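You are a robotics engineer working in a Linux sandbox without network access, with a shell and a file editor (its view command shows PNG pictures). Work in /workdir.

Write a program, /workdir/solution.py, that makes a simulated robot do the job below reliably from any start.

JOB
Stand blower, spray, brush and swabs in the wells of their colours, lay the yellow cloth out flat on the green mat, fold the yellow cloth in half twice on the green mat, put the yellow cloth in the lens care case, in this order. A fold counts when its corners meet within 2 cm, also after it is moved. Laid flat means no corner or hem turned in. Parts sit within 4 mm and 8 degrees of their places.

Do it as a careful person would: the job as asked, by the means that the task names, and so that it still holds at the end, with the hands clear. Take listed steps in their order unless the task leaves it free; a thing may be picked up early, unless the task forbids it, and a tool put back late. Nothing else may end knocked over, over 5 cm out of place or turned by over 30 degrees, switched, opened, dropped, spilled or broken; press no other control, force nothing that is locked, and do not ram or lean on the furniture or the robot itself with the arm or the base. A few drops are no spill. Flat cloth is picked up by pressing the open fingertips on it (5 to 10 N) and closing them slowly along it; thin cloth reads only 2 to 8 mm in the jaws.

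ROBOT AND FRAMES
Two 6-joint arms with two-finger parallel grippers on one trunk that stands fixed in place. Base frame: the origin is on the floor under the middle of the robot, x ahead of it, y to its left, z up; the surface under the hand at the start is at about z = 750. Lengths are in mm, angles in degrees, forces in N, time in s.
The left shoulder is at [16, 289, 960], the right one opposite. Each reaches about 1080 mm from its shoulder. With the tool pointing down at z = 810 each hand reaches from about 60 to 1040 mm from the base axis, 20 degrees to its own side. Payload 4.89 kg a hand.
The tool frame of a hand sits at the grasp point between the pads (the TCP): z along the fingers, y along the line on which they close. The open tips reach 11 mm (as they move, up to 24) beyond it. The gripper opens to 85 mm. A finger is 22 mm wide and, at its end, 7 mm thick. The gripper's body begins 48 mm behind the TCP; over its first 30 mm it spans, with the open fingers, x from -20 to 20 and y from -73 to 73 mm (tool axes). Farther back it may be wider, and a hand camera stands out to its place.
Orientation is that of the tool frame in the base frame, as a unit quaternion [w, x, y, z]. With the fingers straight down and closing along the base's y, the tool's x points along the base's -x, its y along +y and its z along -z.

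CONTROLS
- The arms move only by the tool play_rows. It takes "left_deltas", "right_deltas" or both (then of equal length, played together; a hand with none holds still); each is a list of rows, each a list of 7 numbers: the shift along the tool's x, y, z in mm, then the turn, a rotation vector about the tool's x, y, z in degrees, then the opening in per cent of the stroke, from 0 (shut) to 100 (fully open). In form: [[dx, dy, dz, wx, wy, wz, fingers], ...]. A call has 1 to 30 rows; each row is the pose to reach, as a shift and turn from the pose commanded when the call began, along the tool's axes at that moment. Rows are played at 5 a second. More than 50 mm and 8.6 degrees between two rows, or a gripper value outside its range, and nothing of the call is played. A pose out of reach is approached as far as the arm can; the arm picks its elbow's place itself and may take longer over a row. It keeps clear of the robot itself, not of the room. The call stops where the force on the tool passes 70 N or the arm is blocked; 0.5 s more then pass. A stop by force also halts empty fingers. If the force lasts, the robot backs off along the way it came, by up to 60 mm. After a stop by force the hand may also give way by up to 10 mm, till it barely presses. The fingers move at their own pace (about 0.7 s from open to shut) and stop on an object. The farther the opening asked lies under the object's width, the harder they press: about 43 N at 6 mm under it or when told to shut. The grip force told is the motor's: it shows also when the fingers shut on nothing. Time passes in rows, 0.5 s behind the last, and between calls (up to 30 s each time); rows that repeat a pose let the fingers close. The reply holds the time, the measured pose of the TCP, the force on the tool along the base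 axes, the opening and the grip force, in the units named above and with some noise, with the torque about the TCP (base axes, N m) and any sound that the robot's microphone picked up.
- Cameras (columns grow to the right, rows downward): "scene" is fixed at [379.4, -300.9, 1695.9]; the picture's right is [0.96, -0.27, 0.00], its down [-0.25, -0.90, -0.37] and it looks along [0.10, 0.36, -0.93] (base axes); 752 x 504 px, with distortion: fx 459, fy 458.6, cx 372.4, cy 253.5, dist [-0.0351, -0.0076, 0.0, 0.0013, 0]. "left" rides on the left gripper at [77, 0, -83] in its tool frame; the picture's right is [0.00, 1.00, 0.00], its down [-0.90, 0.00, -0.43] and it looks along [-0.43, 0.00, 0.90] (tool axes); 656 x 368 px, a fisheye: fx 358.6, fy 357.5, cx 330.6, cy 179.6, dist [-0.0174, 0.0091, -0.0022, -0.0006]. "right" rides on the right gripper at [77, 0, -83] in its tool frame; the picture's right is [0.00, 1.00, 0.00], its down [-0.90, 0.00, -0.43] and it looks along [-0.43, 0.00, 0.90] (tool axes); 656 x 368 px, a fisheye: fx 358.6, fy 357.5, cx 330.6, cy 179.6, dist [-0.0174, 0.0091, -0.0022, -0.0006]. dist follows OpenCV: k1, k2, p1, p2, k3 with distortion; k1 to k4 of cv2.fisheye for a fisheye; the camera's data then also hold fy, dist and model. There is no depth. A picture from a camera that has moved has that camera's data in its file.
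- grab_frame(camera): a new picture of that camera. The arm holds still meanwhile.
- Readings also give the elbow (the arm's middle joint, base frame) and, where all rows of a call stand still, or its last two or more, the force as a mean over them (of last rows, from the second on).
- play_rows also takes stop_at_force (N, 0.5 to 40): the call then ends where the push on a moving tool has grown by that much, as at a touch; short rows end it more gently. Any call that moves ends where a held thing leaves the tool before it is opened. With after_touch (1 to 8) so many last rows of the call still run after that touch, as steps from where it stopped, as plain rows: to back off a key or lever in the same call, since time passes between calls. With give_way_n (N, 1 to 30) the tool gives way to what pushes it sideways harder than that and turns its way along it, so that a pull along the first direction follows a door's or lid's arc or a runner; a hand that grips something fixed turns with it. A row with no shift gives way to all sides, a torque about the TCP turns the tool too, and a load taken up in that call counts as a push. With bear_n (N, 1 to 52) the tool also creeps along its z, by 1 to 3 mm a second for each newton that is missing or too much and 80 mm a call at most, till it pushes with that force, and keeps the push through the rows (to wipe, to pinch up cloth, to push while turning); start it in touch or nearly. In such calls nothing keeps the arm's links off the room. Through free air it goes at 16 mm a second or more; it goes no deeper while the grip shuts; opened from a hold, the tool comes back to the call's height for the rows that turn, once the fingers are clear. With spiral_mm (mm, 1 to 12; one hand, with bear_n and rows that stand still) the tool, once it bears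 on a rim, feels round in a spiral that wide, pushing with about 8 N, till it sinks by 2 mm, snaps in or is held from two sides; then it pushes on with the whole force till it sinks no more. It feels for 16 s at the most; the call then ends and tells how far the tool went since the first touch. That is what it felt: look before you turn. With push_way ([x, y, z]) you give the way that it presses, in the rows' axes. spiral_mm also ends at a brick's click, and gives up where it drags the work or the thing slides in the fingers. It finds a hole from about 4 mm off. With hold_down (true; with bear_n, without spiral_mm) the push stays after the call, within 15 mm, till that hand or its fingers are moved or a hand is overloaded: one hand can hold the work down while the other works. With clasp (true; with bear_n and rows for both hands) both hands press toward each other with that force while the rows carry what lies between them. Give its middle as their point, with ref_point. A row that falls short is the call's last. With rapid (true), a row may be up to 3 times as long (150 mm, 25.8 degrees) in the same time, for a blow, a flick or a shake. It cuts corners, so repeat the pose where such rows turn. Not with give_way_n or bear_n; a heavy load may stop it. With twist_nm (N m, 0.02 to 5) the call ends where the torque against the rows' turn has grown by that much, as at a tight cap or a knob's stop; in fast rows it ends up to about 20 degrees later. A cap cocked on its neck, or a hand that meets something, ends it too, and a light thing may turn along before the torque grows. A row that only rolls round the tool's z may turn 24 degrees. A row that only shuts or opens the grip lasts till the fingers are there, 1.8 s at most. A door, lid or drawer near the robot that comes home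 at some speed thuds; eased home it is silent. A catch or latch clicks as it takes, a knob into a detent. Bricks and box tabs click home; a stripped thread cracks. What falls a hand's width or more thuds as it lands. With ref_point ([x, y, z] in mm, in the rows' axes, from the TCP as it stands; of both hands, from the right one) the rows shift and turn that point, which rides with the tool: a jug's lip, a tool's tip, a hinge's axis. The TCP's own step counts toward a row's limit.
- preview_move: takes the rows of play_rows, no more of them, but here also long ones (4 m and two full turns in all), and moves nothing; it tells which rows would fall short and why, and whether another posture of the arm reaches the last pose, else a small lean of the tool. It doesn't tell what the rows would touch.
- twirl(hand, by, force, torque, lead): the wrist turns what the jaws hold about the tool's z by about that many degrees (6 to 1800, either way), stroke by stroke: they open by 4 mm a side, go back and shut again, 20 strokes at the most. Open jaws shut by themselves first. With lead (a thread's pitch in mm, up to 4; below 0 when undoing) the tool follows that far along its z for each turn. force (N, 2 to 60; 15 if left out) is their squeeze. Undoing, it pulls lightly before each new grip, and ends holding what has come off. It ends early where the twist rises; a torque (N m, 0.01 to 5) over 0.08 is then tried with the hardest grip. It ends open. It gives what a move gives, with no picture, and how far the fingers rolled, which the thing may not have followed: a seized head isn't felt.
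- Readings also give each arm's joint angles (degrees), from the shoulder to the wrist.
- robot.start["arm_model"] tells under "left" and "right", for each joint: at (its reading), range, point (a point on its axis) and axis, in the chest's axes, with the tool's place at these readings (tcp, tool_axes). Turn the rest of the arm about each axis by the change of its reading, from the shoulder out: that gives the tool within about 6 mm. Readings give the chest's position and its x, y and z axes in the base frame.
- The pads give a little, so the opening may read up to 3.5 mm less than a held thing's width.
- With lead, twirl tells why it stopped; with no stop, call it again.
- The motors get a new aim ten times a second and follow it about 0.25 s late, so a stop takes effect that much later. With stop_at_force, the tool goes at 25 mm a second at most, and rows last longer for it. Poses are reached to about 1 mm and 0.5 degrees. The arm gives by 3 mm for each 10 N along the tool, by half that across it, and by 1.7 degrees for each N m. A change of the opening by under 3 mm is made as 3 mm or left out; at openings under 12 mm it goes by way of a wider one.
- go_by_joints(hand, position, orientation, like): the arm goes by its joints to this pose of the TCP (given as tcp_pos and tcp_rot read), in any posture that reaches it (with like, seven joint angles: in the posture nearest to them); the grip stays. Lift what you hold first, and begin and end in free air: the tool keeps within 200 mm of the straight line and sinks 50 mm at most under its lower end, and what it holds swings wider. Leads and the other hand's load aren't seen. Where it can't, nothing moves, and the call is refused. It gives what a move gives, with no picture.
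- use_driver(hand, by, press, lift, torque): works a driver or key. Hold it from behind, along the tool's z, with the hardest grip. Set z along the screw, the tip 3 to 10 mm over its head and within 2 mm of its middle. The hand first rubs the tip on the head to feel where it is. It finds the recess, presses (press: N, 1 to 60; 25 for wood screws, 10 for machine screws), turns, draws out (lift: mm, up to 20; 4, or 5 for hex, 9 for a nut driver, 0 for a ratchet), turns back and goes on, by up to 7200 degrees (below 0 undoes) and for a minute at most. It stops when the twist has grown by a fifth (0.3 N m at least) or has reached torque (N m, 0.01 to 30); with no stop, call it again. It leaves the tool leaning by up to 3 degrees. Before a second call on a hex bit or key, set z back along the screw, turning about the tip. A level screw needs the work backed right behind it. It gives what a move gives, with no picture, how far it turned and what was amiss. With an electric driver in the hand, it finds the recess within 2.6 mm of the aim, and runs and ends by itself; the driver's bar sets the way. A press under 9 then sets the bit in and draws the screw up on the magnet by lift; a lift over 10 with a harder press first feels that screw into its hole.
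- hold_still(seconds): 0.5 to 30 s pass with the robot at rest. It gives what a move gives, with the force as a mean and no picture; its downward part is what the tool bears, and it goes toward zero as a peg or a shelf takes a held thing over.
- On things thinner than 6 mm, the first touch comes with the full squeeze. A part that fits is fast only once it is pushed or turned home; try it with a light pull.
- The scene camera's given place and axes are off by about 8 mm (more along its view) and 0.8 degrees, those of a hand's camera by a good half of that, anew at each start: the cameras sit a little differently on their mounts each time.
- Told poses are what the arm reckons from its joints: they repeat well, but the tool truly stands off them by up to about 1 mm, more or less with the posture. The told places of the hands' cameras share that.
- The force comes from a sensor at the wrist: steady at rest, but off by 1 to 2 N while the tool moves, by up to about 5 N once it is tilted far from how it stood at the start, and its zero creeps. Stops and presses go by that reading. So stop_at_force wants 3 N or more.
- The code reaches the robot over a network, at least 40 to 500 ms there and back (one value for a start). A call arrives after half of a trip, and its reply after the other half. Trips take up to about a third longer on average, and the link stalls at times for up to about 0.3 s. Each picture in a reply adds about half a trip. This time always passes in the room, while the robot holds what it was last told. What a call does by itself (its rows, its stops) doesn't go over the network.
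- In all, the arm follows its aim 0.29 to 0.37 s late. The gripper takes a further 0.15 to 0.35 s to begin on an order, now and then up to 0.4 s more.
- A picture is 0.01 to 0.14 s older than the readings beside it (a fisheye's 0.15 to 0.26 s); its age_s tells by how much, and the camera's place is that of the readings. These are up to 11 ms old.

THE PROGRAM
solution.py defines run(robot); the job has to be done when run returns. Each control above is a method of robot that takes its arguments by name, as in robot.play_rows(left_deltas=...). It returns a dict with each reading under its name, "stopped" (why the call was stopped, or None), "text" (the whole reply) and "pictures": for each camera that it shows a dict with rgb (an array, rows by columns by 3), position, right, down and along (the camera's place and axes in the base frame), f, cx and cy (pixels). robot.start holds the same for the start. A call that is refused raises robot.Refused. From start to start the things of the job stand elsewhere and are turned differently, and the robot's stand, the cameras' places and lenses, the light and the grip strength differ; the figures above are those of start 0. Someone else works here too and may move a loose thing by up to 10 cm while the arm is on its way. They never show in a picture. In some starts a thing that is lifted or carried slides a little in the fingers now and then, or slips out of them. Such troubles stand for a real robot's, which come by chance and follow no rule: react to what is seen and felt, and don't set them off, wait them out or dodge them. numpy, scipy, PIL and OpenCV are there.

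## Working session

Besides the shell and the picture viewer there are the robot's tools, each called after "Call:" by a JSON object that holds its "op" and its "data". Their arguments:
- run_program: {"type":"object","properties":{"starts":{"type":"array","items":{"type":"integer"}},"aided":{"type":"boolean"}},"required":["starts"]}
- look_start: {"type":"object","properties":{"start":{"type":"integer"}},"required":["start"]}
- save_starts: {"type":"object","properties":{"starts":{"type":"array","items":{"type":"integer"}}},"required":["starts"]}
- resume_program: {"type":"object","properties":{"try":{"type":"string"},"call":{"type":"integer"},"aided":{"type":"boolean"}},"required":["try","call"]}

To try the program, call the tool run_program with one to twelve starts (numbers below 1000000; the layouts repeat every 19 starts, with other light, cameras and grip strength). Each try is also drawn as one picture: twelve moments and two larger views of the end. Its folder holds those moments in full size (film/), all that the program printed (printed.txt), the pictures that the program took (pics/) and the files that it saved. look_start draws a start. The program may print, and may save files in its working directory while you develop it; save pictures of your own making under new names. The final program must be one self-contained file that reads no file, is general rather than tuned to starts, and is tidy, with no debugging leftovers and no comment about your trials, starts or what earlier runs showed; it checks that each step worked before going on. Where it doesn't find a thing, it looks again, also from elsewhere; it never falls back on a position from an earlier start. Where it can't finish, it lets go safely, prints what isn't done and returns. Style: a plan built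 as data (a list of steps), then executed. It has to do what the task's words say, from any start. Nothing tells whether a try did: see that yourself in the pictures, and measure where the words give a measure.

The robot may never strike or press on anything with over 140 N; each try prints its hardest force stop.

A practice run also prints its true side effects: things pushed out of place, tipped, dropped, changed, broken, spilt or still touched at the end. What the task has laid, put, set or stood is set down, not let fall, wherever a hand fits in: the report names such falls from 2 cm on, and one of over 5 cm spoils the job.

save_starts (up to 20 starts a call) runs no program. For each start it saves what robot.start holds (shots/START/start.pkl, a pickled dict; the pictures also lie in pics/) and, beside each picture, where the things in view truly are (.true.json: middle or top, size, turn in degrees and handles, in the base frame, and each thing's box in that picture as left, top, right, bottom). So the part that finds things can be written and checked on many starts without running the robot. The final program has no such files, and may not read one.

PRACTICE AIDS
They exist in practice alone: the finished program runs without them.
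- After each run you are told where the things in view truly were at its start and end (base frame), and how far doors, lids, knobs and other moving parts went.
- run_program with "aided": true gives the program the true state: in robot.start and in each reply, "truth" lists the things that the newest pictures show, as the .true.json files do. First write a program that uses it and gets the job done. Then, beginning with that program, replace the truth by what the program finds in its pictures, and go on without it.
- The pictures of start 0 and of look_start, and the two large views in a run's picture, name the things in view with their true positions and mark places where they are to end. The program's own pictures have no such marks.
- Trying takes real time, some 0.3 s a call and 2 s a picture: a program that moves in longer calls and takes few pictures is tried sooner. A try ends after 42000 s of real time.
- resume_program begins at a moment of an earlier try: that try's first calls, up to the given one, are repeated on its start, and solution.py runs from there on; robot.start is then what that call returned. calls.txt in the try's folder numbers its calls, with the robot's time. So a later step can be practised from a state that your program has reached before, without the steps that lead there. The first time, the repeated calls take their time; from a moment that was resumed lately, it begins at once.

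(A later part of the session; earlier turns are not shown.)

View /tmp/m.jpg

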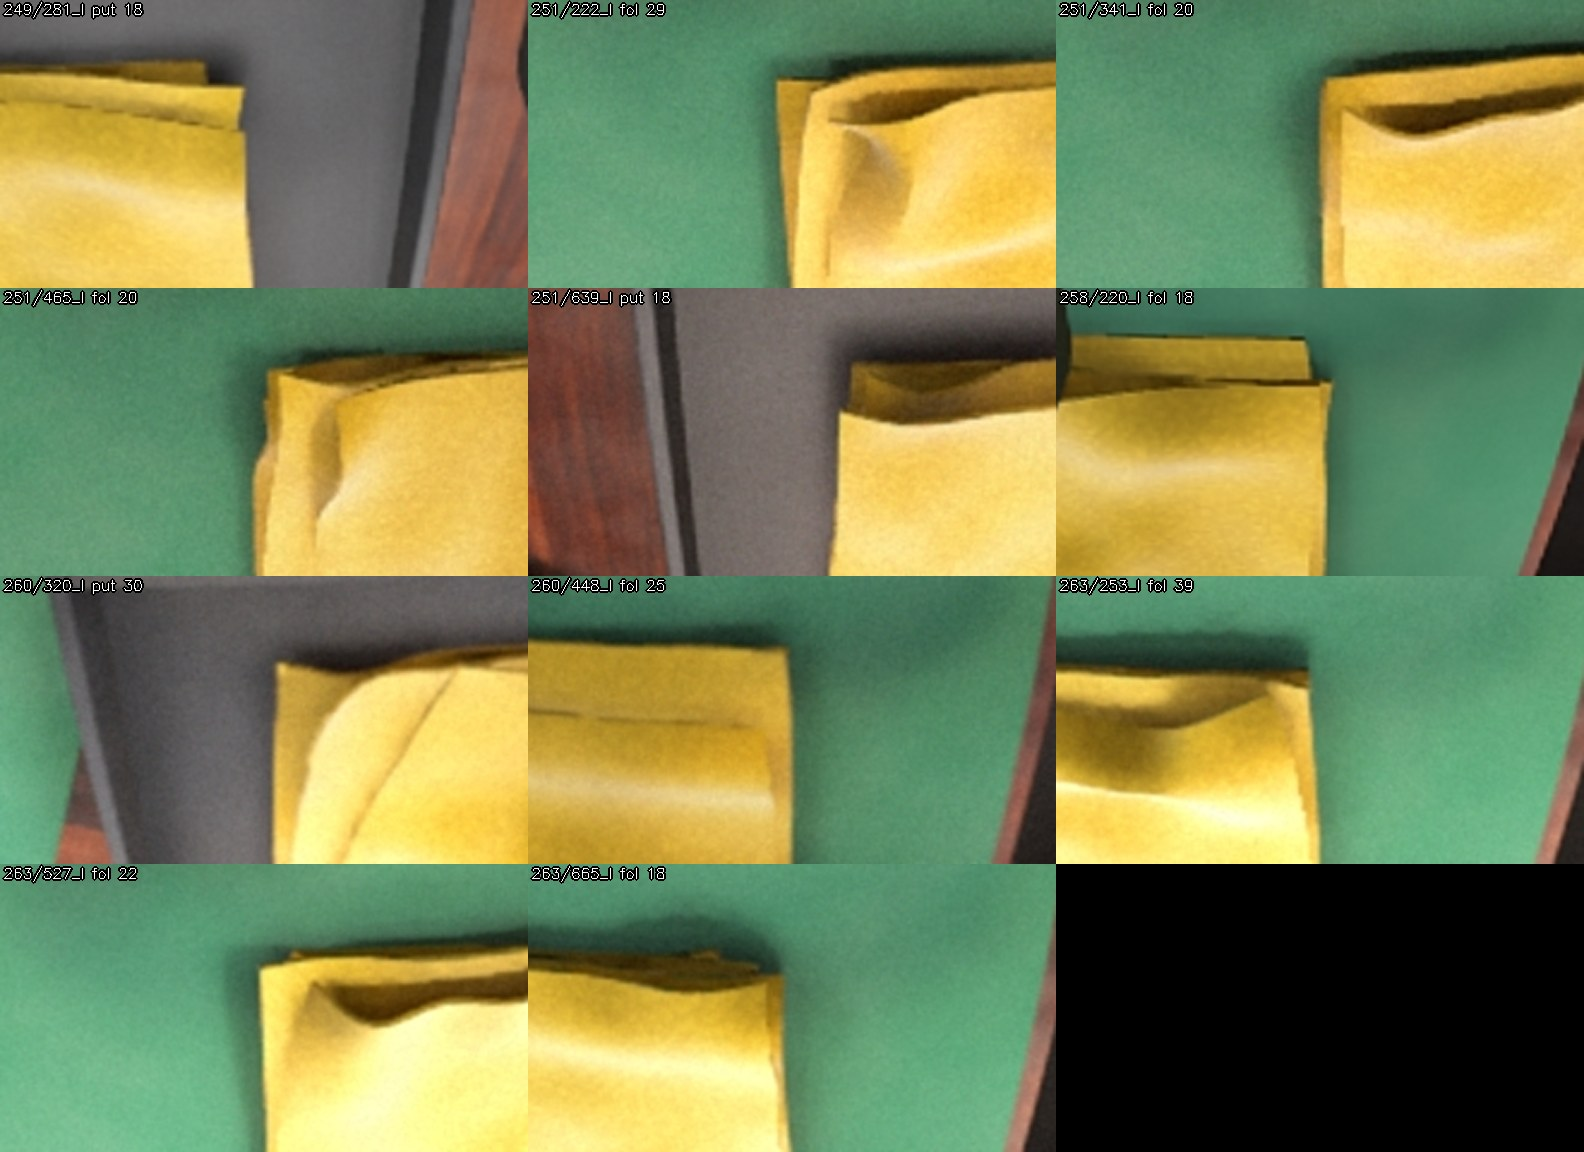

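View /tmp/m2.jpg

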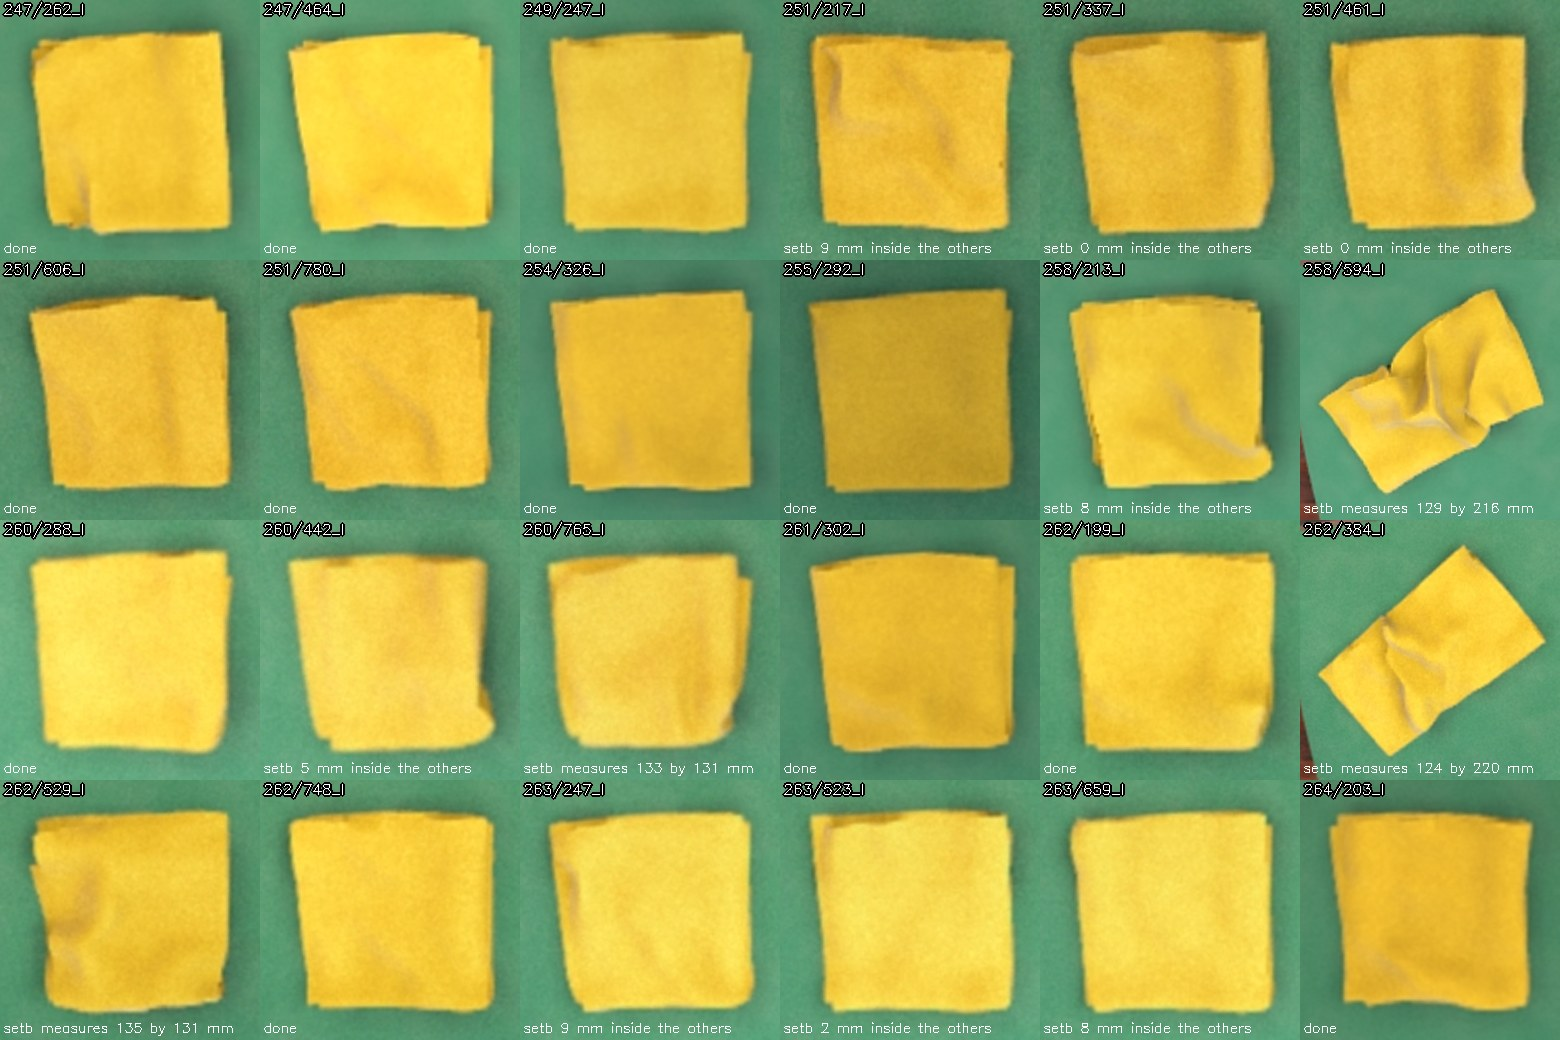

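```bash
cd /workdir/dev; wc -l src/*.py; cat src/50_cloth.py
```

```text
   218 src/10_camera.py
   543 src/20_vision.py
   181 src/30_motion.py
   663 src/40_items.py
   686 src/50_cloth.py
    59 src/90_main.py
  2350 total


# ---------------------------------------------------------------- handling cloth

TABLE_EDGE = MAT_SIZE[0] / 2 + 6     # from the middle of the mat
HOME_Y = -14.0
FLAT_ROUNDS = 22
HEM_DEPTH = 17.0     # how far inside a neat packet's outline a hem may lie
TWO_LAYERS = 3.0     # what the jaws read at least when they pinch two layers
# The way of the fingertips, ahead and up in shares of the hanging length, on which cloth lies down without a kink.
TRAIL = np.array([(0, 1), (0.3, 0.87), (0.5, 0.74), (0.77, 0.5), (0.95, 0.26), (1.03, 0.1)])


class Spoiled(Exception):
    """The cloth is out of shape and has to be laid out anew."""


def cloth_home(bench):
    return bench.on_mat(0, HOME_Y)


def search_cloth(bench):
    """Roughly where the cloth is, from views of the whole work place."""
    plans = [Plan(view, bench.mat.middle, 650, TABLE_Z + 10, 5.0) for view in bench.overview()]
    patch = largest_patch(np.any([is_colour(p.rgb, 'yellow') & p.seen for p in plans], axis=0))
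    if patch.sum() < 120:
        raise Trouble('the yellow cloth is not in sight')
    return plans[0].xy[patch].mean(axis=0)


def see_cloth(bench, near):
    """The cloth from above: with both hands' cameras where both arms reach, else with the nearer one."""
    rig = bench.rig
    for attempt, height in enumerate((1200, 1320, 1250, 1350)):
        near = search_cloth(bench) if attempt == 2 else near
        poses = {hand: camera_over(near + [0, OUTWARD[hand] * 130], height, 0.0, 0.3 * (height - TABLE_Z)) for hand in HANDS}
        if all(rig.reaches(hand, pose) for hand, pose in poses.items()) and norm(near - bench.mat.middle) < 170:
            rig.move({hand: rig.over(hand, pose, CLEAR_Z) for hand, pose in poses.items()}, hold=2)
            views = [rig.view(hand) for hand in HANDS]
        else:
            hand = HANDS[int(near[1] < 0)]
            bench.park(other(hand))
            views = [bench.look_at(hand, near, height)]
        level = CASE_FLOOR_Z if in_case(bench, near) else MAT_Z
        cloth = find_cloth(views, near, level)
        if cloth:
            bench.cloth = cloth
            note_cloth(cloth)
            return cloth
        part = find_cloth(views[:1], near, level, whole=False)
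        near = part.middle if part else near
    raise Trouble('the yellow cloth cannot be seen as a whole')


def tip_of(pose):
    return pose.pos + tip_reach(pose.gap) * rotation(pose).apply([0, 0, 1])


def with_tips_at(pose, place):
    return pose._replace(pos=pose.pos + place - tip_of(pose))


def tip_drop(pose):
    """How far the lowest corner of the fingertips is under their middle."""
    return np.abs(rotation(pose).as_matrix()[2, :2]) @ [11, pose.gap / 2 + 7]


def standing(pose, xy, level):
    """A pose shifted so that its fingertips are over a place, with their lowest corner at a level."""
    return pose._replace(pos=at(xy, level + tip_drop(pose)) - rotation(pose).apply([0, 0, tip_reach(pose.gap)]))


def touch_down(rig, grips, force, level=MAT_Z):
    """Presses open fingertips on the cloth, at the grips' places."""
    touches = {hand: standing(grip, grip.pos, level) for hand, grip in grips.items()}
    height = min(CLEAR_Z, *(rig.aim[hand].pos[2] for hand in grips))
    rig.move({hand: [*rig.over(hand, backed(pose, 45), height), backed(pose, 25), backed(pose, 7)]
              for hand, pose in touches.items()}, hold=1)
    rig.move({hand: [rig.aim[hand]] for hand in grips}, hold=5, bear_n=force)


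def shut_on_cloth(rig, hands, force):
    """Shuts the pressing fingers slowly and lifts them a little; True if each hand has cloth."""
    try:
        rig.move({hand: [rig.changed(hand, 0.02 * share, gap=rig.aim[hand].gap * (1 - share)) for share in (0.25, 0.5, 0.75, 1)]
                  for hand in hands}, hold=1, bear_n=force)
        pressed = [rig.width(hand) for hand in hands]
        rig.move({hand: [rig.changed(hand, 14)] for hand in hands}, hold=2)
    except Slipped:
        return False
    note('PINCH', pressed, [rig.width(hand) for hand in hands])
    return all(rig.pinches(hand) for hand in hands)


def pinch(rig, grips, level=MAT_Z):
    touch_down(rig, grips, 7, level)
    if shut_on_cloth(rig, grips, 7):
        return True
    release(rig, grips, 40, level)
    return False


def release(rig, hands, gap, level=MAT_Z, height=3):
    """Lets cloth go with the fingertips at a small height over it, and draws back."""
    rig.move({hand: [standing(rig.aim[hand], tip_of(rig.aim[hand]), level + height)] for hand in hands}, step=15)
    rig.move({hand: [rig.changed(hand, gap=gap)] for hand in hands}, hold=2)
    rig.move({hand: [backed(rig.aim[hand], 25), backed(rig.aim[hand], 70)] for hand in hands}, step=25)


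def give_up_hold(bench):
    """After a slip or a stop: lays on the mat what a hand still holds, and clears the hands."""
    rig = bench.rig
    for hand in HANDS:
        rig.sync(hand)
    holders = [hand for hand in HANDS if rig.pinches(hand)][:1]
    with contextlib.suppress(Slipped, Blocked):
        for hand in holders:
            free = other(hand)
            rig.go(free, rig.changed(free, gap=30.0), hold=2)
            rig.go(free, rig.changed(free, pos=rig.aim[free].pos + [0, OUTWARD[free] * 60, 30]), step=20)
            bench.park(free)
            over_mat = rig.changed(hand, pos=at(bench.on_mat(-60, 0), 1030), lean=(0.0, 0.0))
            rig.go(hand, *rig.over(hand, over_mat, 1030), over_mat._replace(pos=at(bench.on_mat(70, 0), 800)), step=30)
            release(rig, [hand], 40)
            return
    clear_hands(bench)


def together(*stations):
    """Paths for each hand from a row of poses for all of them."""
    return {hand: [station[hand] for station in stations] for hand in stations[0]}


# ---------------------------------------------------------------- laying the cloth flat

def free_grip(bench, xy, gap, *later):
    """A hand and a pose to pinch at a place, from which it also reaches some later places."""
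    rig = bench.rig
    options = [(hand, Pose(at(xy, CLEAR_Z), yaw, gap)) for hand in HANDS for yaw in (0.0, 45.0, -45.0, 90.0, -90.0)]
    options = [(hand, pose) for hand, pose in options
               if all(rig.reaches(hand, pose._replace(pos=at(p, CLEAR_Z))) for p in (xy, *later))]
    if not options:
        raise Trouble('the yellow cloth is out of reach')
    return max(options, key=lambda o: min(hand_clearance(bench, xy, o[1].yaw), 30) - 0.01 * abs(o[1].yaw)
               + 0.001 * OUTWARD[o[0]] * xy[1])


def inside_point(cloth, way, depth=22):
    """The place well inside the outline that lies farthest along a direction."""
    contour = cloth.outline.astype(np.float32)
    places = cloth.middle + grid((180, 4), (180, 4))
    depths = np.array([cv2.pointPolygonTest(contour, place, True) for place in places.tolist()])
    places = places[depths >= min(depth, depths.max())]
    return places[(places @ way).argmax()]


def tow(bench, cloth):
    """Draws the cloth by its leading end on to the middle of the mat."""
    rig = bench.rig
    shift = cloth_home(bench) - cloth.outline.mean(axis=0)
    xy = inside_point(cloth, shift)
    hand, grip = free_grip(bench, xy, 44.0, xy + shift)
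    bench.park(other(hand))
    if not pinch(rig, {hand: grip}):
        return cloth.middle
    rig.go(hand, rig.changed(hand, pos=at(xy + shift * 0.1, 800)), rig.changed(hand, pos=at(xy + shift, 795)), step=20)
    release(rig, [hand], 50)
    return cloth_home(bench)


def hang_out(bench, cloth, choice):
    """Lifts the cloth by one place so that it falls open, and trails it on to the mat."""
    rig = bench.rig
    tray = on_case(bench.case, TRAY_MIDDLE)
    places = [corner.tip + unit(corner.inward) * 22 for corner in sorted(cloth.corners, key=trueness, reverse=True)]
    places = [xy for xy in places if abs(box_distance(xy, tray, TRAY_SIZE, bench.case.angle)) > 28]
    xy = places[choice % len(places)] if places else inside_point(cloth, tray - cloth.middle, 45)
    start, end = bench.on_mat(-20, -170), bench.on_mat(-20, 110)
    hand, grip = free_grip(bench, xy, 36.0, start, end)
    bench.park(other(hand))
    if not pinch(rig, {hand: grip}, CASE_FLOOR_Z if in_case(bench, xy) else MAT_Z):
        return cloth.middle
    bench.own_corners = []
    top = max((z for z in (1180, 1230) if all(rig.reaches(hand, grip._replace(pos=at(p, z))) for p in (xy, start))), default=1130)
    stations = [(xy, top), (start, top), (start, 1080), (end, 800)]
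    rig.go(hand, *[rig.changed(hand, pos=at(*station)) for station in stations], step=25)
    release(rig, [hand], 42)
    return cloth_home(bench)


def trueness(corner):
    """How likely a pointed place is one of the cloth's own corners, not the end of a fold."""
    return np.exp(-((corner.angle - 85) / 45) ** 2) / (1 + max(corner.rise - 0.5, 0) / 3)


def hem_grips(bench, first, second, lay):
    """Grips on the two ends of a hem that will lead along the heading `lay`, and the turn that this takes."""
    outward = heading(second.tip - first.tip) - 90
    turn = wrap(lay - outward)
    ends = dict(zip(HANDS, (second, first) if unit(lay)[0] > 0 else (first, second)))
    grips = {}
    for hand, corner in ends.items():
        square = outward + (135 if corner is first else -135)
        skew = np.clip(wrap(corner.inward - square), -22, 22)
        depth = 21 if corner.angle > 65 else 30
        grips[hand] = Pose(at(corner.tip + unit(corner.inward) * depth, CLEAR_Z),
                           bench.mat.angle - 90 * OUTWARD[hand] - turn + skew, 34.0)
    apart = norm(grips['left'].pos - grips['right'].pos)
    fits = abs(turn) < 115 and apart > 115 and all(bench.rig.reaches(hand, grip) for hand, grip in grips.items())
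    return (grips, turn) if fits else None


def waviness(line):
    """How much a line turns in all, either way."""
    steps = np.diff(line[5:-5:6], axis=0)
    return np.abs(wrap(np.diff([heading(step) for step in steps]))).sum()


def best_hem(bench, cloth, tried):
    """The grips, turn and laying direction for the two corners that most likely end one hem."""
    options = []
    for first, second in itertools.permutations(cloth.corners, 2):
        chord = second.tip - first.tip
        if norm(chord) > CLOTH_SIDE + 14:
            continue
        edge = cloth.outline.take(first.index + np.arange((second.index - first.index) % len(cloth.outline)), axis=0, mode='wrap')
        skews = [wrap(first.inward - heading(chord) - 45), wrap(second.inward - heading(chord) - 135)]
        merit = (trueness(first) + trueness(second) + 0.25 * ramp(norm(chord), 150, 240) + 0.15 * ramp(norm(chord), 228, 240)
                 - np.abs(skews).sum() / 340 - min(waviness(edge), 400) / 300
                 - sum(norm(first.tip - a) + norm(second.tip - b) < 70 for a, b in tried))
        for way, cost in ((0, 0.0), (180, 0.1)):
            lay = bench.mat.angle + way
            if found := hem_grips(bench, first, second, lay):
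                options.append((merit - cost - abs(found[1]) / 1500, *found, lay, (first.tip, second.tip)))
    note('hems', [(round(float(o[0]), 2), int(o[2]), int(o[3]), np.int32(o[4]).tolist()) for o in sorted(options, key=lambda o: -o[0])[:4]])
    return max(options, key=lambda option: option[0], default=None)


def spread(bench, turn, lay):
    """Lifts the pinched hem, draws it taut and trails the cloth out over the mat, a little too far."""
    rig = bench.rig
    home, way, bench.own_corners = cloth_home(bench), unit(lay), []
    begin = {hand: rig.aim[hand] for hand in HANDS}
    middle, span = (begin['left'].pos + begin['right'].pos)[:2] / 2, norm(begin['left'].pos - begin['right'].pos)
    across = bench.mat.angle + 90

    def holding(xy, z, apart, share=1.0):
        side = unit(across - turn * (1 - share)) * apart / 2
        return {hand: Pose(at(xy + OUTWARD[hand] * side, z),
                           share * (across - 90 - 90 * OUTWARD[hand]) + (1 - share) * begin[hand].yaw, 0.0) for hand in HANDS}

    hanging, slack = home - way * 60, np.clip(span - 8, 150, 195)
    rig.move(together(*[holding(middle + (hanging - middle) * k, 830 + 240 * k, span + (slack - span) * k, k)
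                        for k in np.linspace(0, 1, 7)]), step=35, hold=1)
    rig.move(together(holding(hanging, 1070, 330)), step=4, stop_at_force=3)
    span = norm(rig.pos('left') - rig.pos('right')) - 3
    note('TAUT', span, rig.width('left'), rig.width('right'), 'lay', lay)
    if not all(rig.pinches(hand) for hand in HANDS):
        raise Slipped('the yellow cloth')
    end = home + way * 118
    if way[0] > 0:
        back = home - way * (TABLE_EDGE + 19)
        stations = [(hanging, 1070), (back, 1060), (back, 830), (back + way * 40, 800), (end - way * 30, 797)]
    else:
        back = home - way * 125
        while not all(rig.reaches(hand, pose) for hand, pose in holding(back, 1030, span).items()):
            back = back + way * 10
        stations = [(back, 1030), *[(back + way * ahead, MAT_Z + 24 + rise) for ahead, rise in TRAIL[:-1] * 212]]
    rig.move(together(*[holding(xy, z, span) for xy, z in stations], holding(end, 788, span)), step=25)
    release(rig, HANDS, 44, height=10)
    bench.ridge = int(np.sign(way[0]))


def smooth(bench, cloth):
    """Draws the cloth to the middle of the mat, away from the hem that was held, so that the ridge there is pulled flat."""
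    rig, lead = bench.rig, -bench.ridge
    grips, ends = {}, {}
    for hand in HANDS:
        corner = corner_of(cloth, lead, OUTWARD[hand])
        shift = bench.on_mat(lead * 132, OUTWARD[hand] * CLOTH_SIDE / 2 + HOME_Y) - corner
        shift[0] = lead * np.clip(lead * shift[0], 14, 28)
        shift[1] = np.clip(shift[1], -abs(shift[0]) / 2, abs(shift[0]) / 2)
        place = corner - turned([lead * 14, OUTWARD[hand] * 32], cloth.angle)
        grips[hand], ends[hand] = Pose(at(place, CLEAR_Z), cloth.angle, 36.0), place + shift
        note('DRAW', hand, corner, shift)
    touch_down(rig, grips, 7)
    rig.move({hand: [rig.changed(hand, pos=at(ends[hand], rig.aim[hand].pos[2]))] for hand in HANDS}, step=2.5, hold=1, bear_n=7)
    rig.move({hand: [rig.changed(hand, 45)] for hand in HANDS}, step=20)


def is_spread(cloth):
    tips = np.array([c.tip for c in cloth.corners if abs(c.angle - 90) < 28]).reshape(-1, 2)
    return len(tips) >= 3 and cloth.size.min() > 205 and cloth.size.max() < 270 and cloth.area > 0.8 * CLOTH_SIDE ** 2


def is_open(cloth):
    return is_spread(cloth) and cloth.area > 0.92 * CLOTH_SIDE ** 2


def is_square(cloth, tip):
    corner = corner_near(cloth, tip, 22)
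    return corner is not None and abs(corner.angle - 90) < 17


def can_smooth(bench, cloth):
    """Whether the cloth lies square and open, with a sound hem and room to draw it on the side away from its ridge."""
    lead = -bench.ridge
    return (is_open(cloth) and abs(cloth.angle - bench.mat.angle) < 25
< truncated lines 317-400 >
...ght), 20)
        hidden = any(((norm(sight[:, :2] - place) < radius + 8) & (sight[:, 2] < top)).any()
                     for place, radius, top in obstacles(bench))
        if bench.rig.reaches(hand, pose) and hand_room(bench, pose) > 14 and not hidden:
            return pose
    return None


def hem_depth(view, corner, level):
    """How far inside the outline the shadows of hems lie, round a corner of the packet."""
    plan = Plan(view, corner, 95, level + 6, 0.6)
    patch = yellow_patch(plan)
    depth = ndimage.distance_transform_edt(patch | ~plan.seen) * plan.step
    light, weight = np.log(plan.rgb.sum(axis=-1) + 10.0), 1.0 * (patch & (depth > 1.5))
    wide, fine = (cv2.GaussianBlur(light * weight, (0, 0), sigma) / np.maximum(cv2.GaussianBlur(weight, (0, 0), sigma), 1e-3)
                  for sigma in (5.0, 1.33))
    shadows = (wide - fine > 0.05) & patch & ndimage.binary_erosion(plan.seen, iterations=6) & (norm(plan.xy - corner) < 80)
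    return depth[shadows].max(initial=0.0)


def check_packet(bench, level, slack=0.0):
    """Measures the packet, then looks closely from two sides for a corner that is turned in or lies short of the others."""
    packet = bench.cloth
    if not is_packet(packet, bench.leeway, slack):
        raise Spoiled('the folded cloth measures {:.0f} by {:.0f} mm'.format(*packet.size))
    corner = min(box_corners(packet.middle, packet.size, packet.angle), key=lambda xy: norm(xy - bench.own_corners[0]))
    bench.park('right')
    for side in (-45, 45):
        if pose := close_pose(bench, 'left', corner, level, heading(packet.middle - corner) + side):
            depth = hem_depth(bench.look('left', pose), corner, level)
            note('PEER', depth, xy_list(corner), level, pose.pos[2] - level, pose.yaw, gaps(ct('peer')))
            if depth > HEM_DEPTH + bench.leeway:
                raise Spoiled(f'a hem lies {depth:.0f} mm inside the others')


def still_there(bench, grips):
    """Goes over some grips and looks whether the cloth's outline is where it was last seen; gives the last view if so."""
    rig, cloth = bench.rig, bench.cloth
    rig.move({hand: rig.over(hand, backed(standing(grip, grip.pos, MAT_Z), 130), CLEAR_Z) for hand, grip in grips.items()}, hold=2)
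    for hand, grip in grips.items():
        plan = Plan(rig.view(hand), grip.pos, 110, MAT_Z + 2, 2.0)
        inside = np.zeros(plan.seen.shape, np.uint8)
        cv2.fillPoly(inside, [np.int32((cloth.outline - plan.origin)[:, ::-1] / plan.step)], 1)
        differs = np.where(inside, is_colour(plan.rgb, 'green'), is_colour(plan.rgb, 'yellow')) & plan.seen
        differs = ndimage.binary_opening(differs, np.ones((7, 7)))
        note('differs', differs.sum() * 4)
        if differs.sum() * plan.step ** 2 > 1800:
            return None
    return plan.view


def facing(left, right, gap, lean):
    """Grips on the two ends of a line, closing across it, with the cameras outward and the fingers leaning inward."""
    side = heading(left - right)
    return {hand: Pose(at(xy, CLEAR_Z), side - 90 - 90 * OUTWARD[hand], gap, -OUTWARD[hand] * unit(side) * lean)
            for hand, xy in zip(HANDS, (left, right))}


def drape(bench, slant, middle, low, roll):
    """Lifts what both hands pinch till it hangs in half, lowers it past the table's edge and draws it on to the mat."""
    rig = bench.rig
    begin = {hand: rig.aim[hand] for hand in HANDS}
    left, right = (tip_of(begin[hand])[:2] for hand in HANDS)
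    turn, square = heading(left - right) - 90, bench.mat.angle

    def holding(xy, rise, angle, roll=0.0):
        swing = Rot.from_rotvec(at(unit(angle + 90), 0) * roll, degrees=True) * Rot.from_euler('z', angle - turn, degrees=True)
        half = unit(angle + 90) * norm(left - right) / 2
        return {hand: with_tips_at(pose_at(pose.pos, swing * rotation(pose), pose), at(xy + OUTWARD[hand] * half, MAT_Z + rise))
                for hand, pose in begin.items()}

    end = middle + unit(square + slant) * 44
    run = (end - bench.on_mat(25 - TABLE_EDGE, 0)) @ unit(square) / unit(slant / 2)[0]
    bend = end - unit(square + slant / 2) * run
    out = bend - unit(square) * 65
    rig.move(together(holding((left + right) / 2, 135, turn), holding(out, 135, square)), step=22, hold=2)
    note('GAPS hanging', gaps(ct('hanging')), [rig.width(h) for h in HANDS])
    if not all(rig.pinches(hand) for hand in HANDS):
        raise Slipped('the yellow cloth')
    arc = [holding(bend + unit(square + slant * share / 2) * run * share, low, square + slant * share, roll * share)
           for share in np.linspace(0, 1, 5)]
    rig.move(together(holding(out, low, square), *arc), step=13, hold=1)
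    spy(rig, 'right'); note('GAPS held', gaps(ct('held')), [rig.width(h) for h in HANDS])
    release(rig, HANDS, 16, height=low * 0.65)
    return see_cloth(bench, middle)


def fold_once(bench):
    """Drapes the cloth from the middles of its side hems and lays it slanted, so that both arms reach across it."""
    for gap in (40.0, 46.0, 52.0, 42.0):
        cloth = bench.cloth
        if not is_flat(cloth, 14):
            raise Spoiled('the cloth no longer lies flat')
        middles = []
        for hand in HANDS:
            near, far = (corner_of(cloth, x, OUTWARD[hand]) for x in (-1, 1))
            ahead = bench.ridge * (CLOTH_SIDE - norm(far - near)) / 2
            middles.append((near + far) / 2 + turned([ahead, -OUTWARD[hand] * 16], cloth.angle))
        grips = facing(*middles, gap, 0)
        note('MIDDLES', middles)
        if still_there(bench, grips) and pinch(bench.rig, grips):
            break
        see_cloth(bench, cloth.middle)
    else:
        raise Spoiled('the hands get no hold')
    middle, slant = bench.on_mat(0, -4), 35
    strip = drape(bench, slant, middle, 10, 0)
    bench.own_corners = [middle + turned([-CLOTH_SIDE / 4, y * CLOTH_SIDE / 2], bench.mat.angle + slant) for y in (-1, 1)]
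    note('GAPS fold1', gaps(ct('fold1')), strip.size, strip.angle, strip.area / strip.size.prod())
    check_strip(strip)


def crease_ends(strip):
    """The places on the strip's fold and on its hem between which it is folded again."""
    left, right = corner_of(strip, -1, 1), corner_of(strip, -1, -1)
    angle = heading(left - right) - 90
    middle = (left + right) / 2 + unit(angle) * 60
    return edge_along(strip, middle, unit(angle)), edge_along(strip, middle, -unit(angle))


def hem_seen(view, near, across):
    """Where the strip's outermost hem lies between the open fingers."""
    plan = Plan(view, near, 50, MAT_Z + 1.5, 0.5)
    offsets = plan.xy[yellow_patch(plan)] - near
    aside = cross(across, offsets)
    depths = [(offsets[np.abs(aside - t) < 1] @ across).min(initial=25) for t in range(-12, 13, 4)]
    note('HEM', np.array(depths))
    return near + across * np.median(depths)


def bare_hem(rig, hem, across):
    """The right fingertips push the top layer back, then tip outward on to the lower hem; the left ones hold the strip."""
    def pressing(lean, edge, level):
        pose = rig.changed('right', lean=across * lean)
        return standing(pose, edge + across * 11 * unit(lean)[0], level)

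    def press(*poses):
        rig.move({'left': [rig.aim['left']] * len(poses), 'right': poses}, step=3, hold=1, bear_n=6)

    level = tip_of(rig.aim['right'])[2]
    press(pressing(0, hem + across * 5.5, level))
    edge = hem_seen(rig.view('right', 6), hem, across) + across * 6.5; ct('dragged')
    press(*[pressing(lean, edge, level - min(lean / 8, 1.5)) for lean in np.linspace(0, 30, 5)])


def take_crease(rig, grips, hem, across):
    """Pinches the strip's fold and both its hems."""
    touch_down(rig, {'left': grips['left'], 'right': Pose(at(hem + across * 3.5, CLEAR_Z), grips['right'].yaw, 40.0)}, 6)
    bare_hem(rig, hem, across)
    rig.move({hand: [rig.aim[hand]] for hand in HANDS}, hold=3, bear_n=7)
    return shut_on_cloth(rig, HANDS, 7)


def draw_taut(rig):
    """Brings the pinched crease level and stretches it."""
    fold, hem = (tip_of(rig.aim[hand]) for hand in HANDS)
    across = unit(heading(fold - hem))

    def holding(span):
        return {hand: with_tips_at(rig.changed(hand, lean=across * lean), at(fold[:2] - across * back, MAT_Z + 70))
                for hand, lean, back in (('left', -25, 0), ('right', 25, span))}

    rig.move(together(holding(norm(fold - hem))), step=10, hold=1)
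    rig.move(together(holding(norm(fold - hem) + 36)), step=2, stop_at_force=3)
    span = norm(tip_of(rig.aim['left']) - tip_of(rig.aim['right'])) - 2
    rig.move(together(holding(span)))
    note('TAUT2', norm(fold - hem), span, [rig.width(h) for h in HANDS]); spy(rig, 'right'); ct('taut')


def fold_again(bench):
    """Drapes the strip from the middles of its fold and of its hems."""
    rig = bench.rig
    for _ in range(3):
        strip = bench.cloth
        check_strip(strip)
        fold, hem = crease_ends(strip)
        across = unit(heading(fold - hem))
        grips = facing(fold - across * 15, hem + across * 16, 40.0, 25)
        note('ENDS', fold, hem)
        if still_there(bench, grips):
            if take_crease(rig, grips, hem, across):
                note('TAKEN', True, [rig.width(h) for h in HANDS])
                break
            release(rig, HANDS, 40)
        see_cloth(bench, strip.middle)
    else:
        raise Spoiled('the hands get no hold')
    draw_taut(rig)
    middle = bench.on_mat(-25, HOME_Y)
    drape(bench, 0, middle, 17, 25)
    bench.own_corners = [middle - turned([CLOTH_SIDE / 4] * 2, bench.mat.angle)]
    note('GAPS fold2', gaps(ct('fold2')), bench.cloth.size, bench.cloth.area / bench.cloth.size.prod())
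    check_packet(bench, MAT_Z)


# ---------------------------------------------------------------- packing

def tray_path(bench, way, roll):
    """Poses that comb the hanging packet over a wall of the tray and trail it out inside, along a heading."""
    wall = on_case(bench.case, TRAY_MIDDLE) - unit(way) * TRAY_SIZE[0] / 2
    yaw = wrap(way + roll, bench.rig.bearing('left', wall))
    return [standing(Pose(None, yaw, 0.0), wall + unit(way) * ahead, CASE_FLOOR_Z + rise)
            for ahead, rise in ((-26, 222), (-26, 104), (0, 102), (30, 96), (55, 78), (72, 55), (90, 32), (144, 14))]


def tray_way(bench):
    """The heading and the roll of the left hand with which the packet is best laid in the tray."""
    options = []
    for way, roll in itertools.product(wrap(bench.case.angle + np.array([0, 90, 180]), 20), (-90, 90)):
        path = tray_path(bench, way, roll)
        if all(bench.rig.reaches('left', pose) for pose in path):
            room = min(hand_room(bench, pose) for pose in path)
            options.append((min(room, 20) - 0.08 * abs(way - 20) - 0.02 * abs(path[0].yaw) - roll / 30, way, roll))
    note('ways', np.round(options).tolist())
    if not options:
        raise Trouble('the lens care case is out of reach')
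    return max(options)[1:]


def fold_seen(view, near, outward):
    """The middle of the packet's thick fold, from a view along it."""
    plan = Plan(view, near, 50, MAT_Z + 9)
    offsets = plan.xy[yellow_patch(plan)] - near
    aside = cross(outward, offsets)
    return near + outward * np.median([(offsets[np.abs(aside - t) < 1] @ outward).max(initial=-20) for t in range(-14, 15, 4)])


def scoop(rig, hand, pin, outward):
    """Takes a fold with all its layers: one finger pins the cloth inside it, the other rolls it up and gets under it."""
    def rocked(gap, rock):
        pose = Pose(np.zeros(3), heading(outward) - 90, gap, outward * rock)
        return with_tips_at(pose, pin + at(outward * unit(rock)[0], unit(rock)[1]) * (max(gap, 3) / 2 + 7))

    first = rocked(32.0, -8)
    rig.go(hand, backed(first, 25), backed(first, 5), step=20, hold=1)
    rig.go(hand, rig.aim[hand], hold=5, bear_n=6); spy(rig, hand)
    pin = pin + UP * (rig.aim[hand].pos[2] - first.pos[2])
    for stage in ([(26, -9), (20, -10), (20, -10)], [(20, 5), (17, 20), (14, 35)], [(11.9, 33), (11.9, 0)], [(0, 0)]):
        rig.go(hand, *[rocked(*station) for station in stage], hold=1, bear_n=6); spy(rig, hand)
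    with contextlib.suppress(Slipped):
        rig.go(hand, rig.changed(hand, 12), hold=2)
    note('SCOOP', rig.width(hand), pin); spy(rig, hand); ct('scooped')
    return rig.pinches(hand) and rig.width(hand) > TWO_LAYERS


def pack(bench):
    """Takes the packet by the middle of its last fold and trails it into the tray."""
    rig, hand = bench.rig, 'left'
    bench.park(other(hand))
    locate_case(bench, hand)
    tray_way(bench)
    for depth in (29, 31, 27, 33):
        packet = bench.cloth
        if not is_packet(packet, bench.leeway + 10):
            raise Spoiled('the folded cloth has lost its shape')
        bench.park(other(hand))
        outward = unit(packet.angle)
        edge = edge_along(packet, packet.middle, outward)
        if view := still_there(bench, {hand: Pose(at(edge + unit(packet.angle + 90) * 25, CLEAR_Z), packet.angle - 90, 32.0)}):
            note('CREASE', edge, fold_seen(view, edge, outward))
            if scoop(rig, hand, at(fold_seen(view, edge, outward) - outward * depth, MAT_Z + 7), outward):
                break
            release(rig, [hand], 30, height=6)
        see_cloth(bench, packet.middle)
    else:
        raise Spoiled('the hands get no hold')
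    begin, bench.busy = rig.aim[hand]._replace(lean=(0.0, 0.0)), hand
    rig.go(hand, *[standing(begin, begin.pos[:2] - outward * back, MAT_Z + rise) for back, rise in ((5, 35), (30, 90), (45, 225))],
           step=20, hold=1)
    spy(rig, hand); note('GAPS hang', gaps(ct('hang')), rig.width(hand))
    for looks in (True, False):
        way, roll = tray_way(bench)
        path = tray_path(bench, way, roll)
        rig.go(hand, path[0], step=25, hold=2)
        if looks:
            bench.case = find_case([rig.view(hand), rig.view('scene')], bench.case.middle, 130) or bench.case
    rig.go(hand, path[1], step=20, hold=1)
    rig.go(hand, *path[2:], step=12, hold=1); spy(rig, hand); note('GAPS laid', gaps(ct('laid')), rig.force(hand), rig.width(hand), way, roll)
    bench.busy = None
    release(rig, [hand], 16, CASE_FLOOR_Z, 8)
    bench.own_corners = [on_case(bench.case, TRAY_MIDDLE) + turned([-CLOTH_SIDE / 4, np.sign(roll) * CLOTH_SIDE / 4], way)]
    check_packed(bench)
    check_packet(bench, CASE_FLOOR_Z, 4.5)


def check_packed(bench):
    bench.park('right')
    tray = on_case(bench.case, TRAY_MIDDLE)
    view = bench.look_at('left', tray, 1080)
    case = locate_case(bench, 'left', view)
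    bench.cloth = packet = find_cloth([view], tray, CASE_FLOOR_Z) or see_cloth(bench, tray)
    note_cloth(packet); note('GAPS tray', gaps(ct('tray')), packet.size, packet.area / packet.size.prod())
    inside = box_distance(packet.outline, on_case(case, TRAY_MIDDLE), TRAY_SIZE, case.angle).max() < 0
    if not (inside and is_packet(packet, bench.leeway + 10)):
        raise Spoiled('the cloth does not lie folded in the tray')
```

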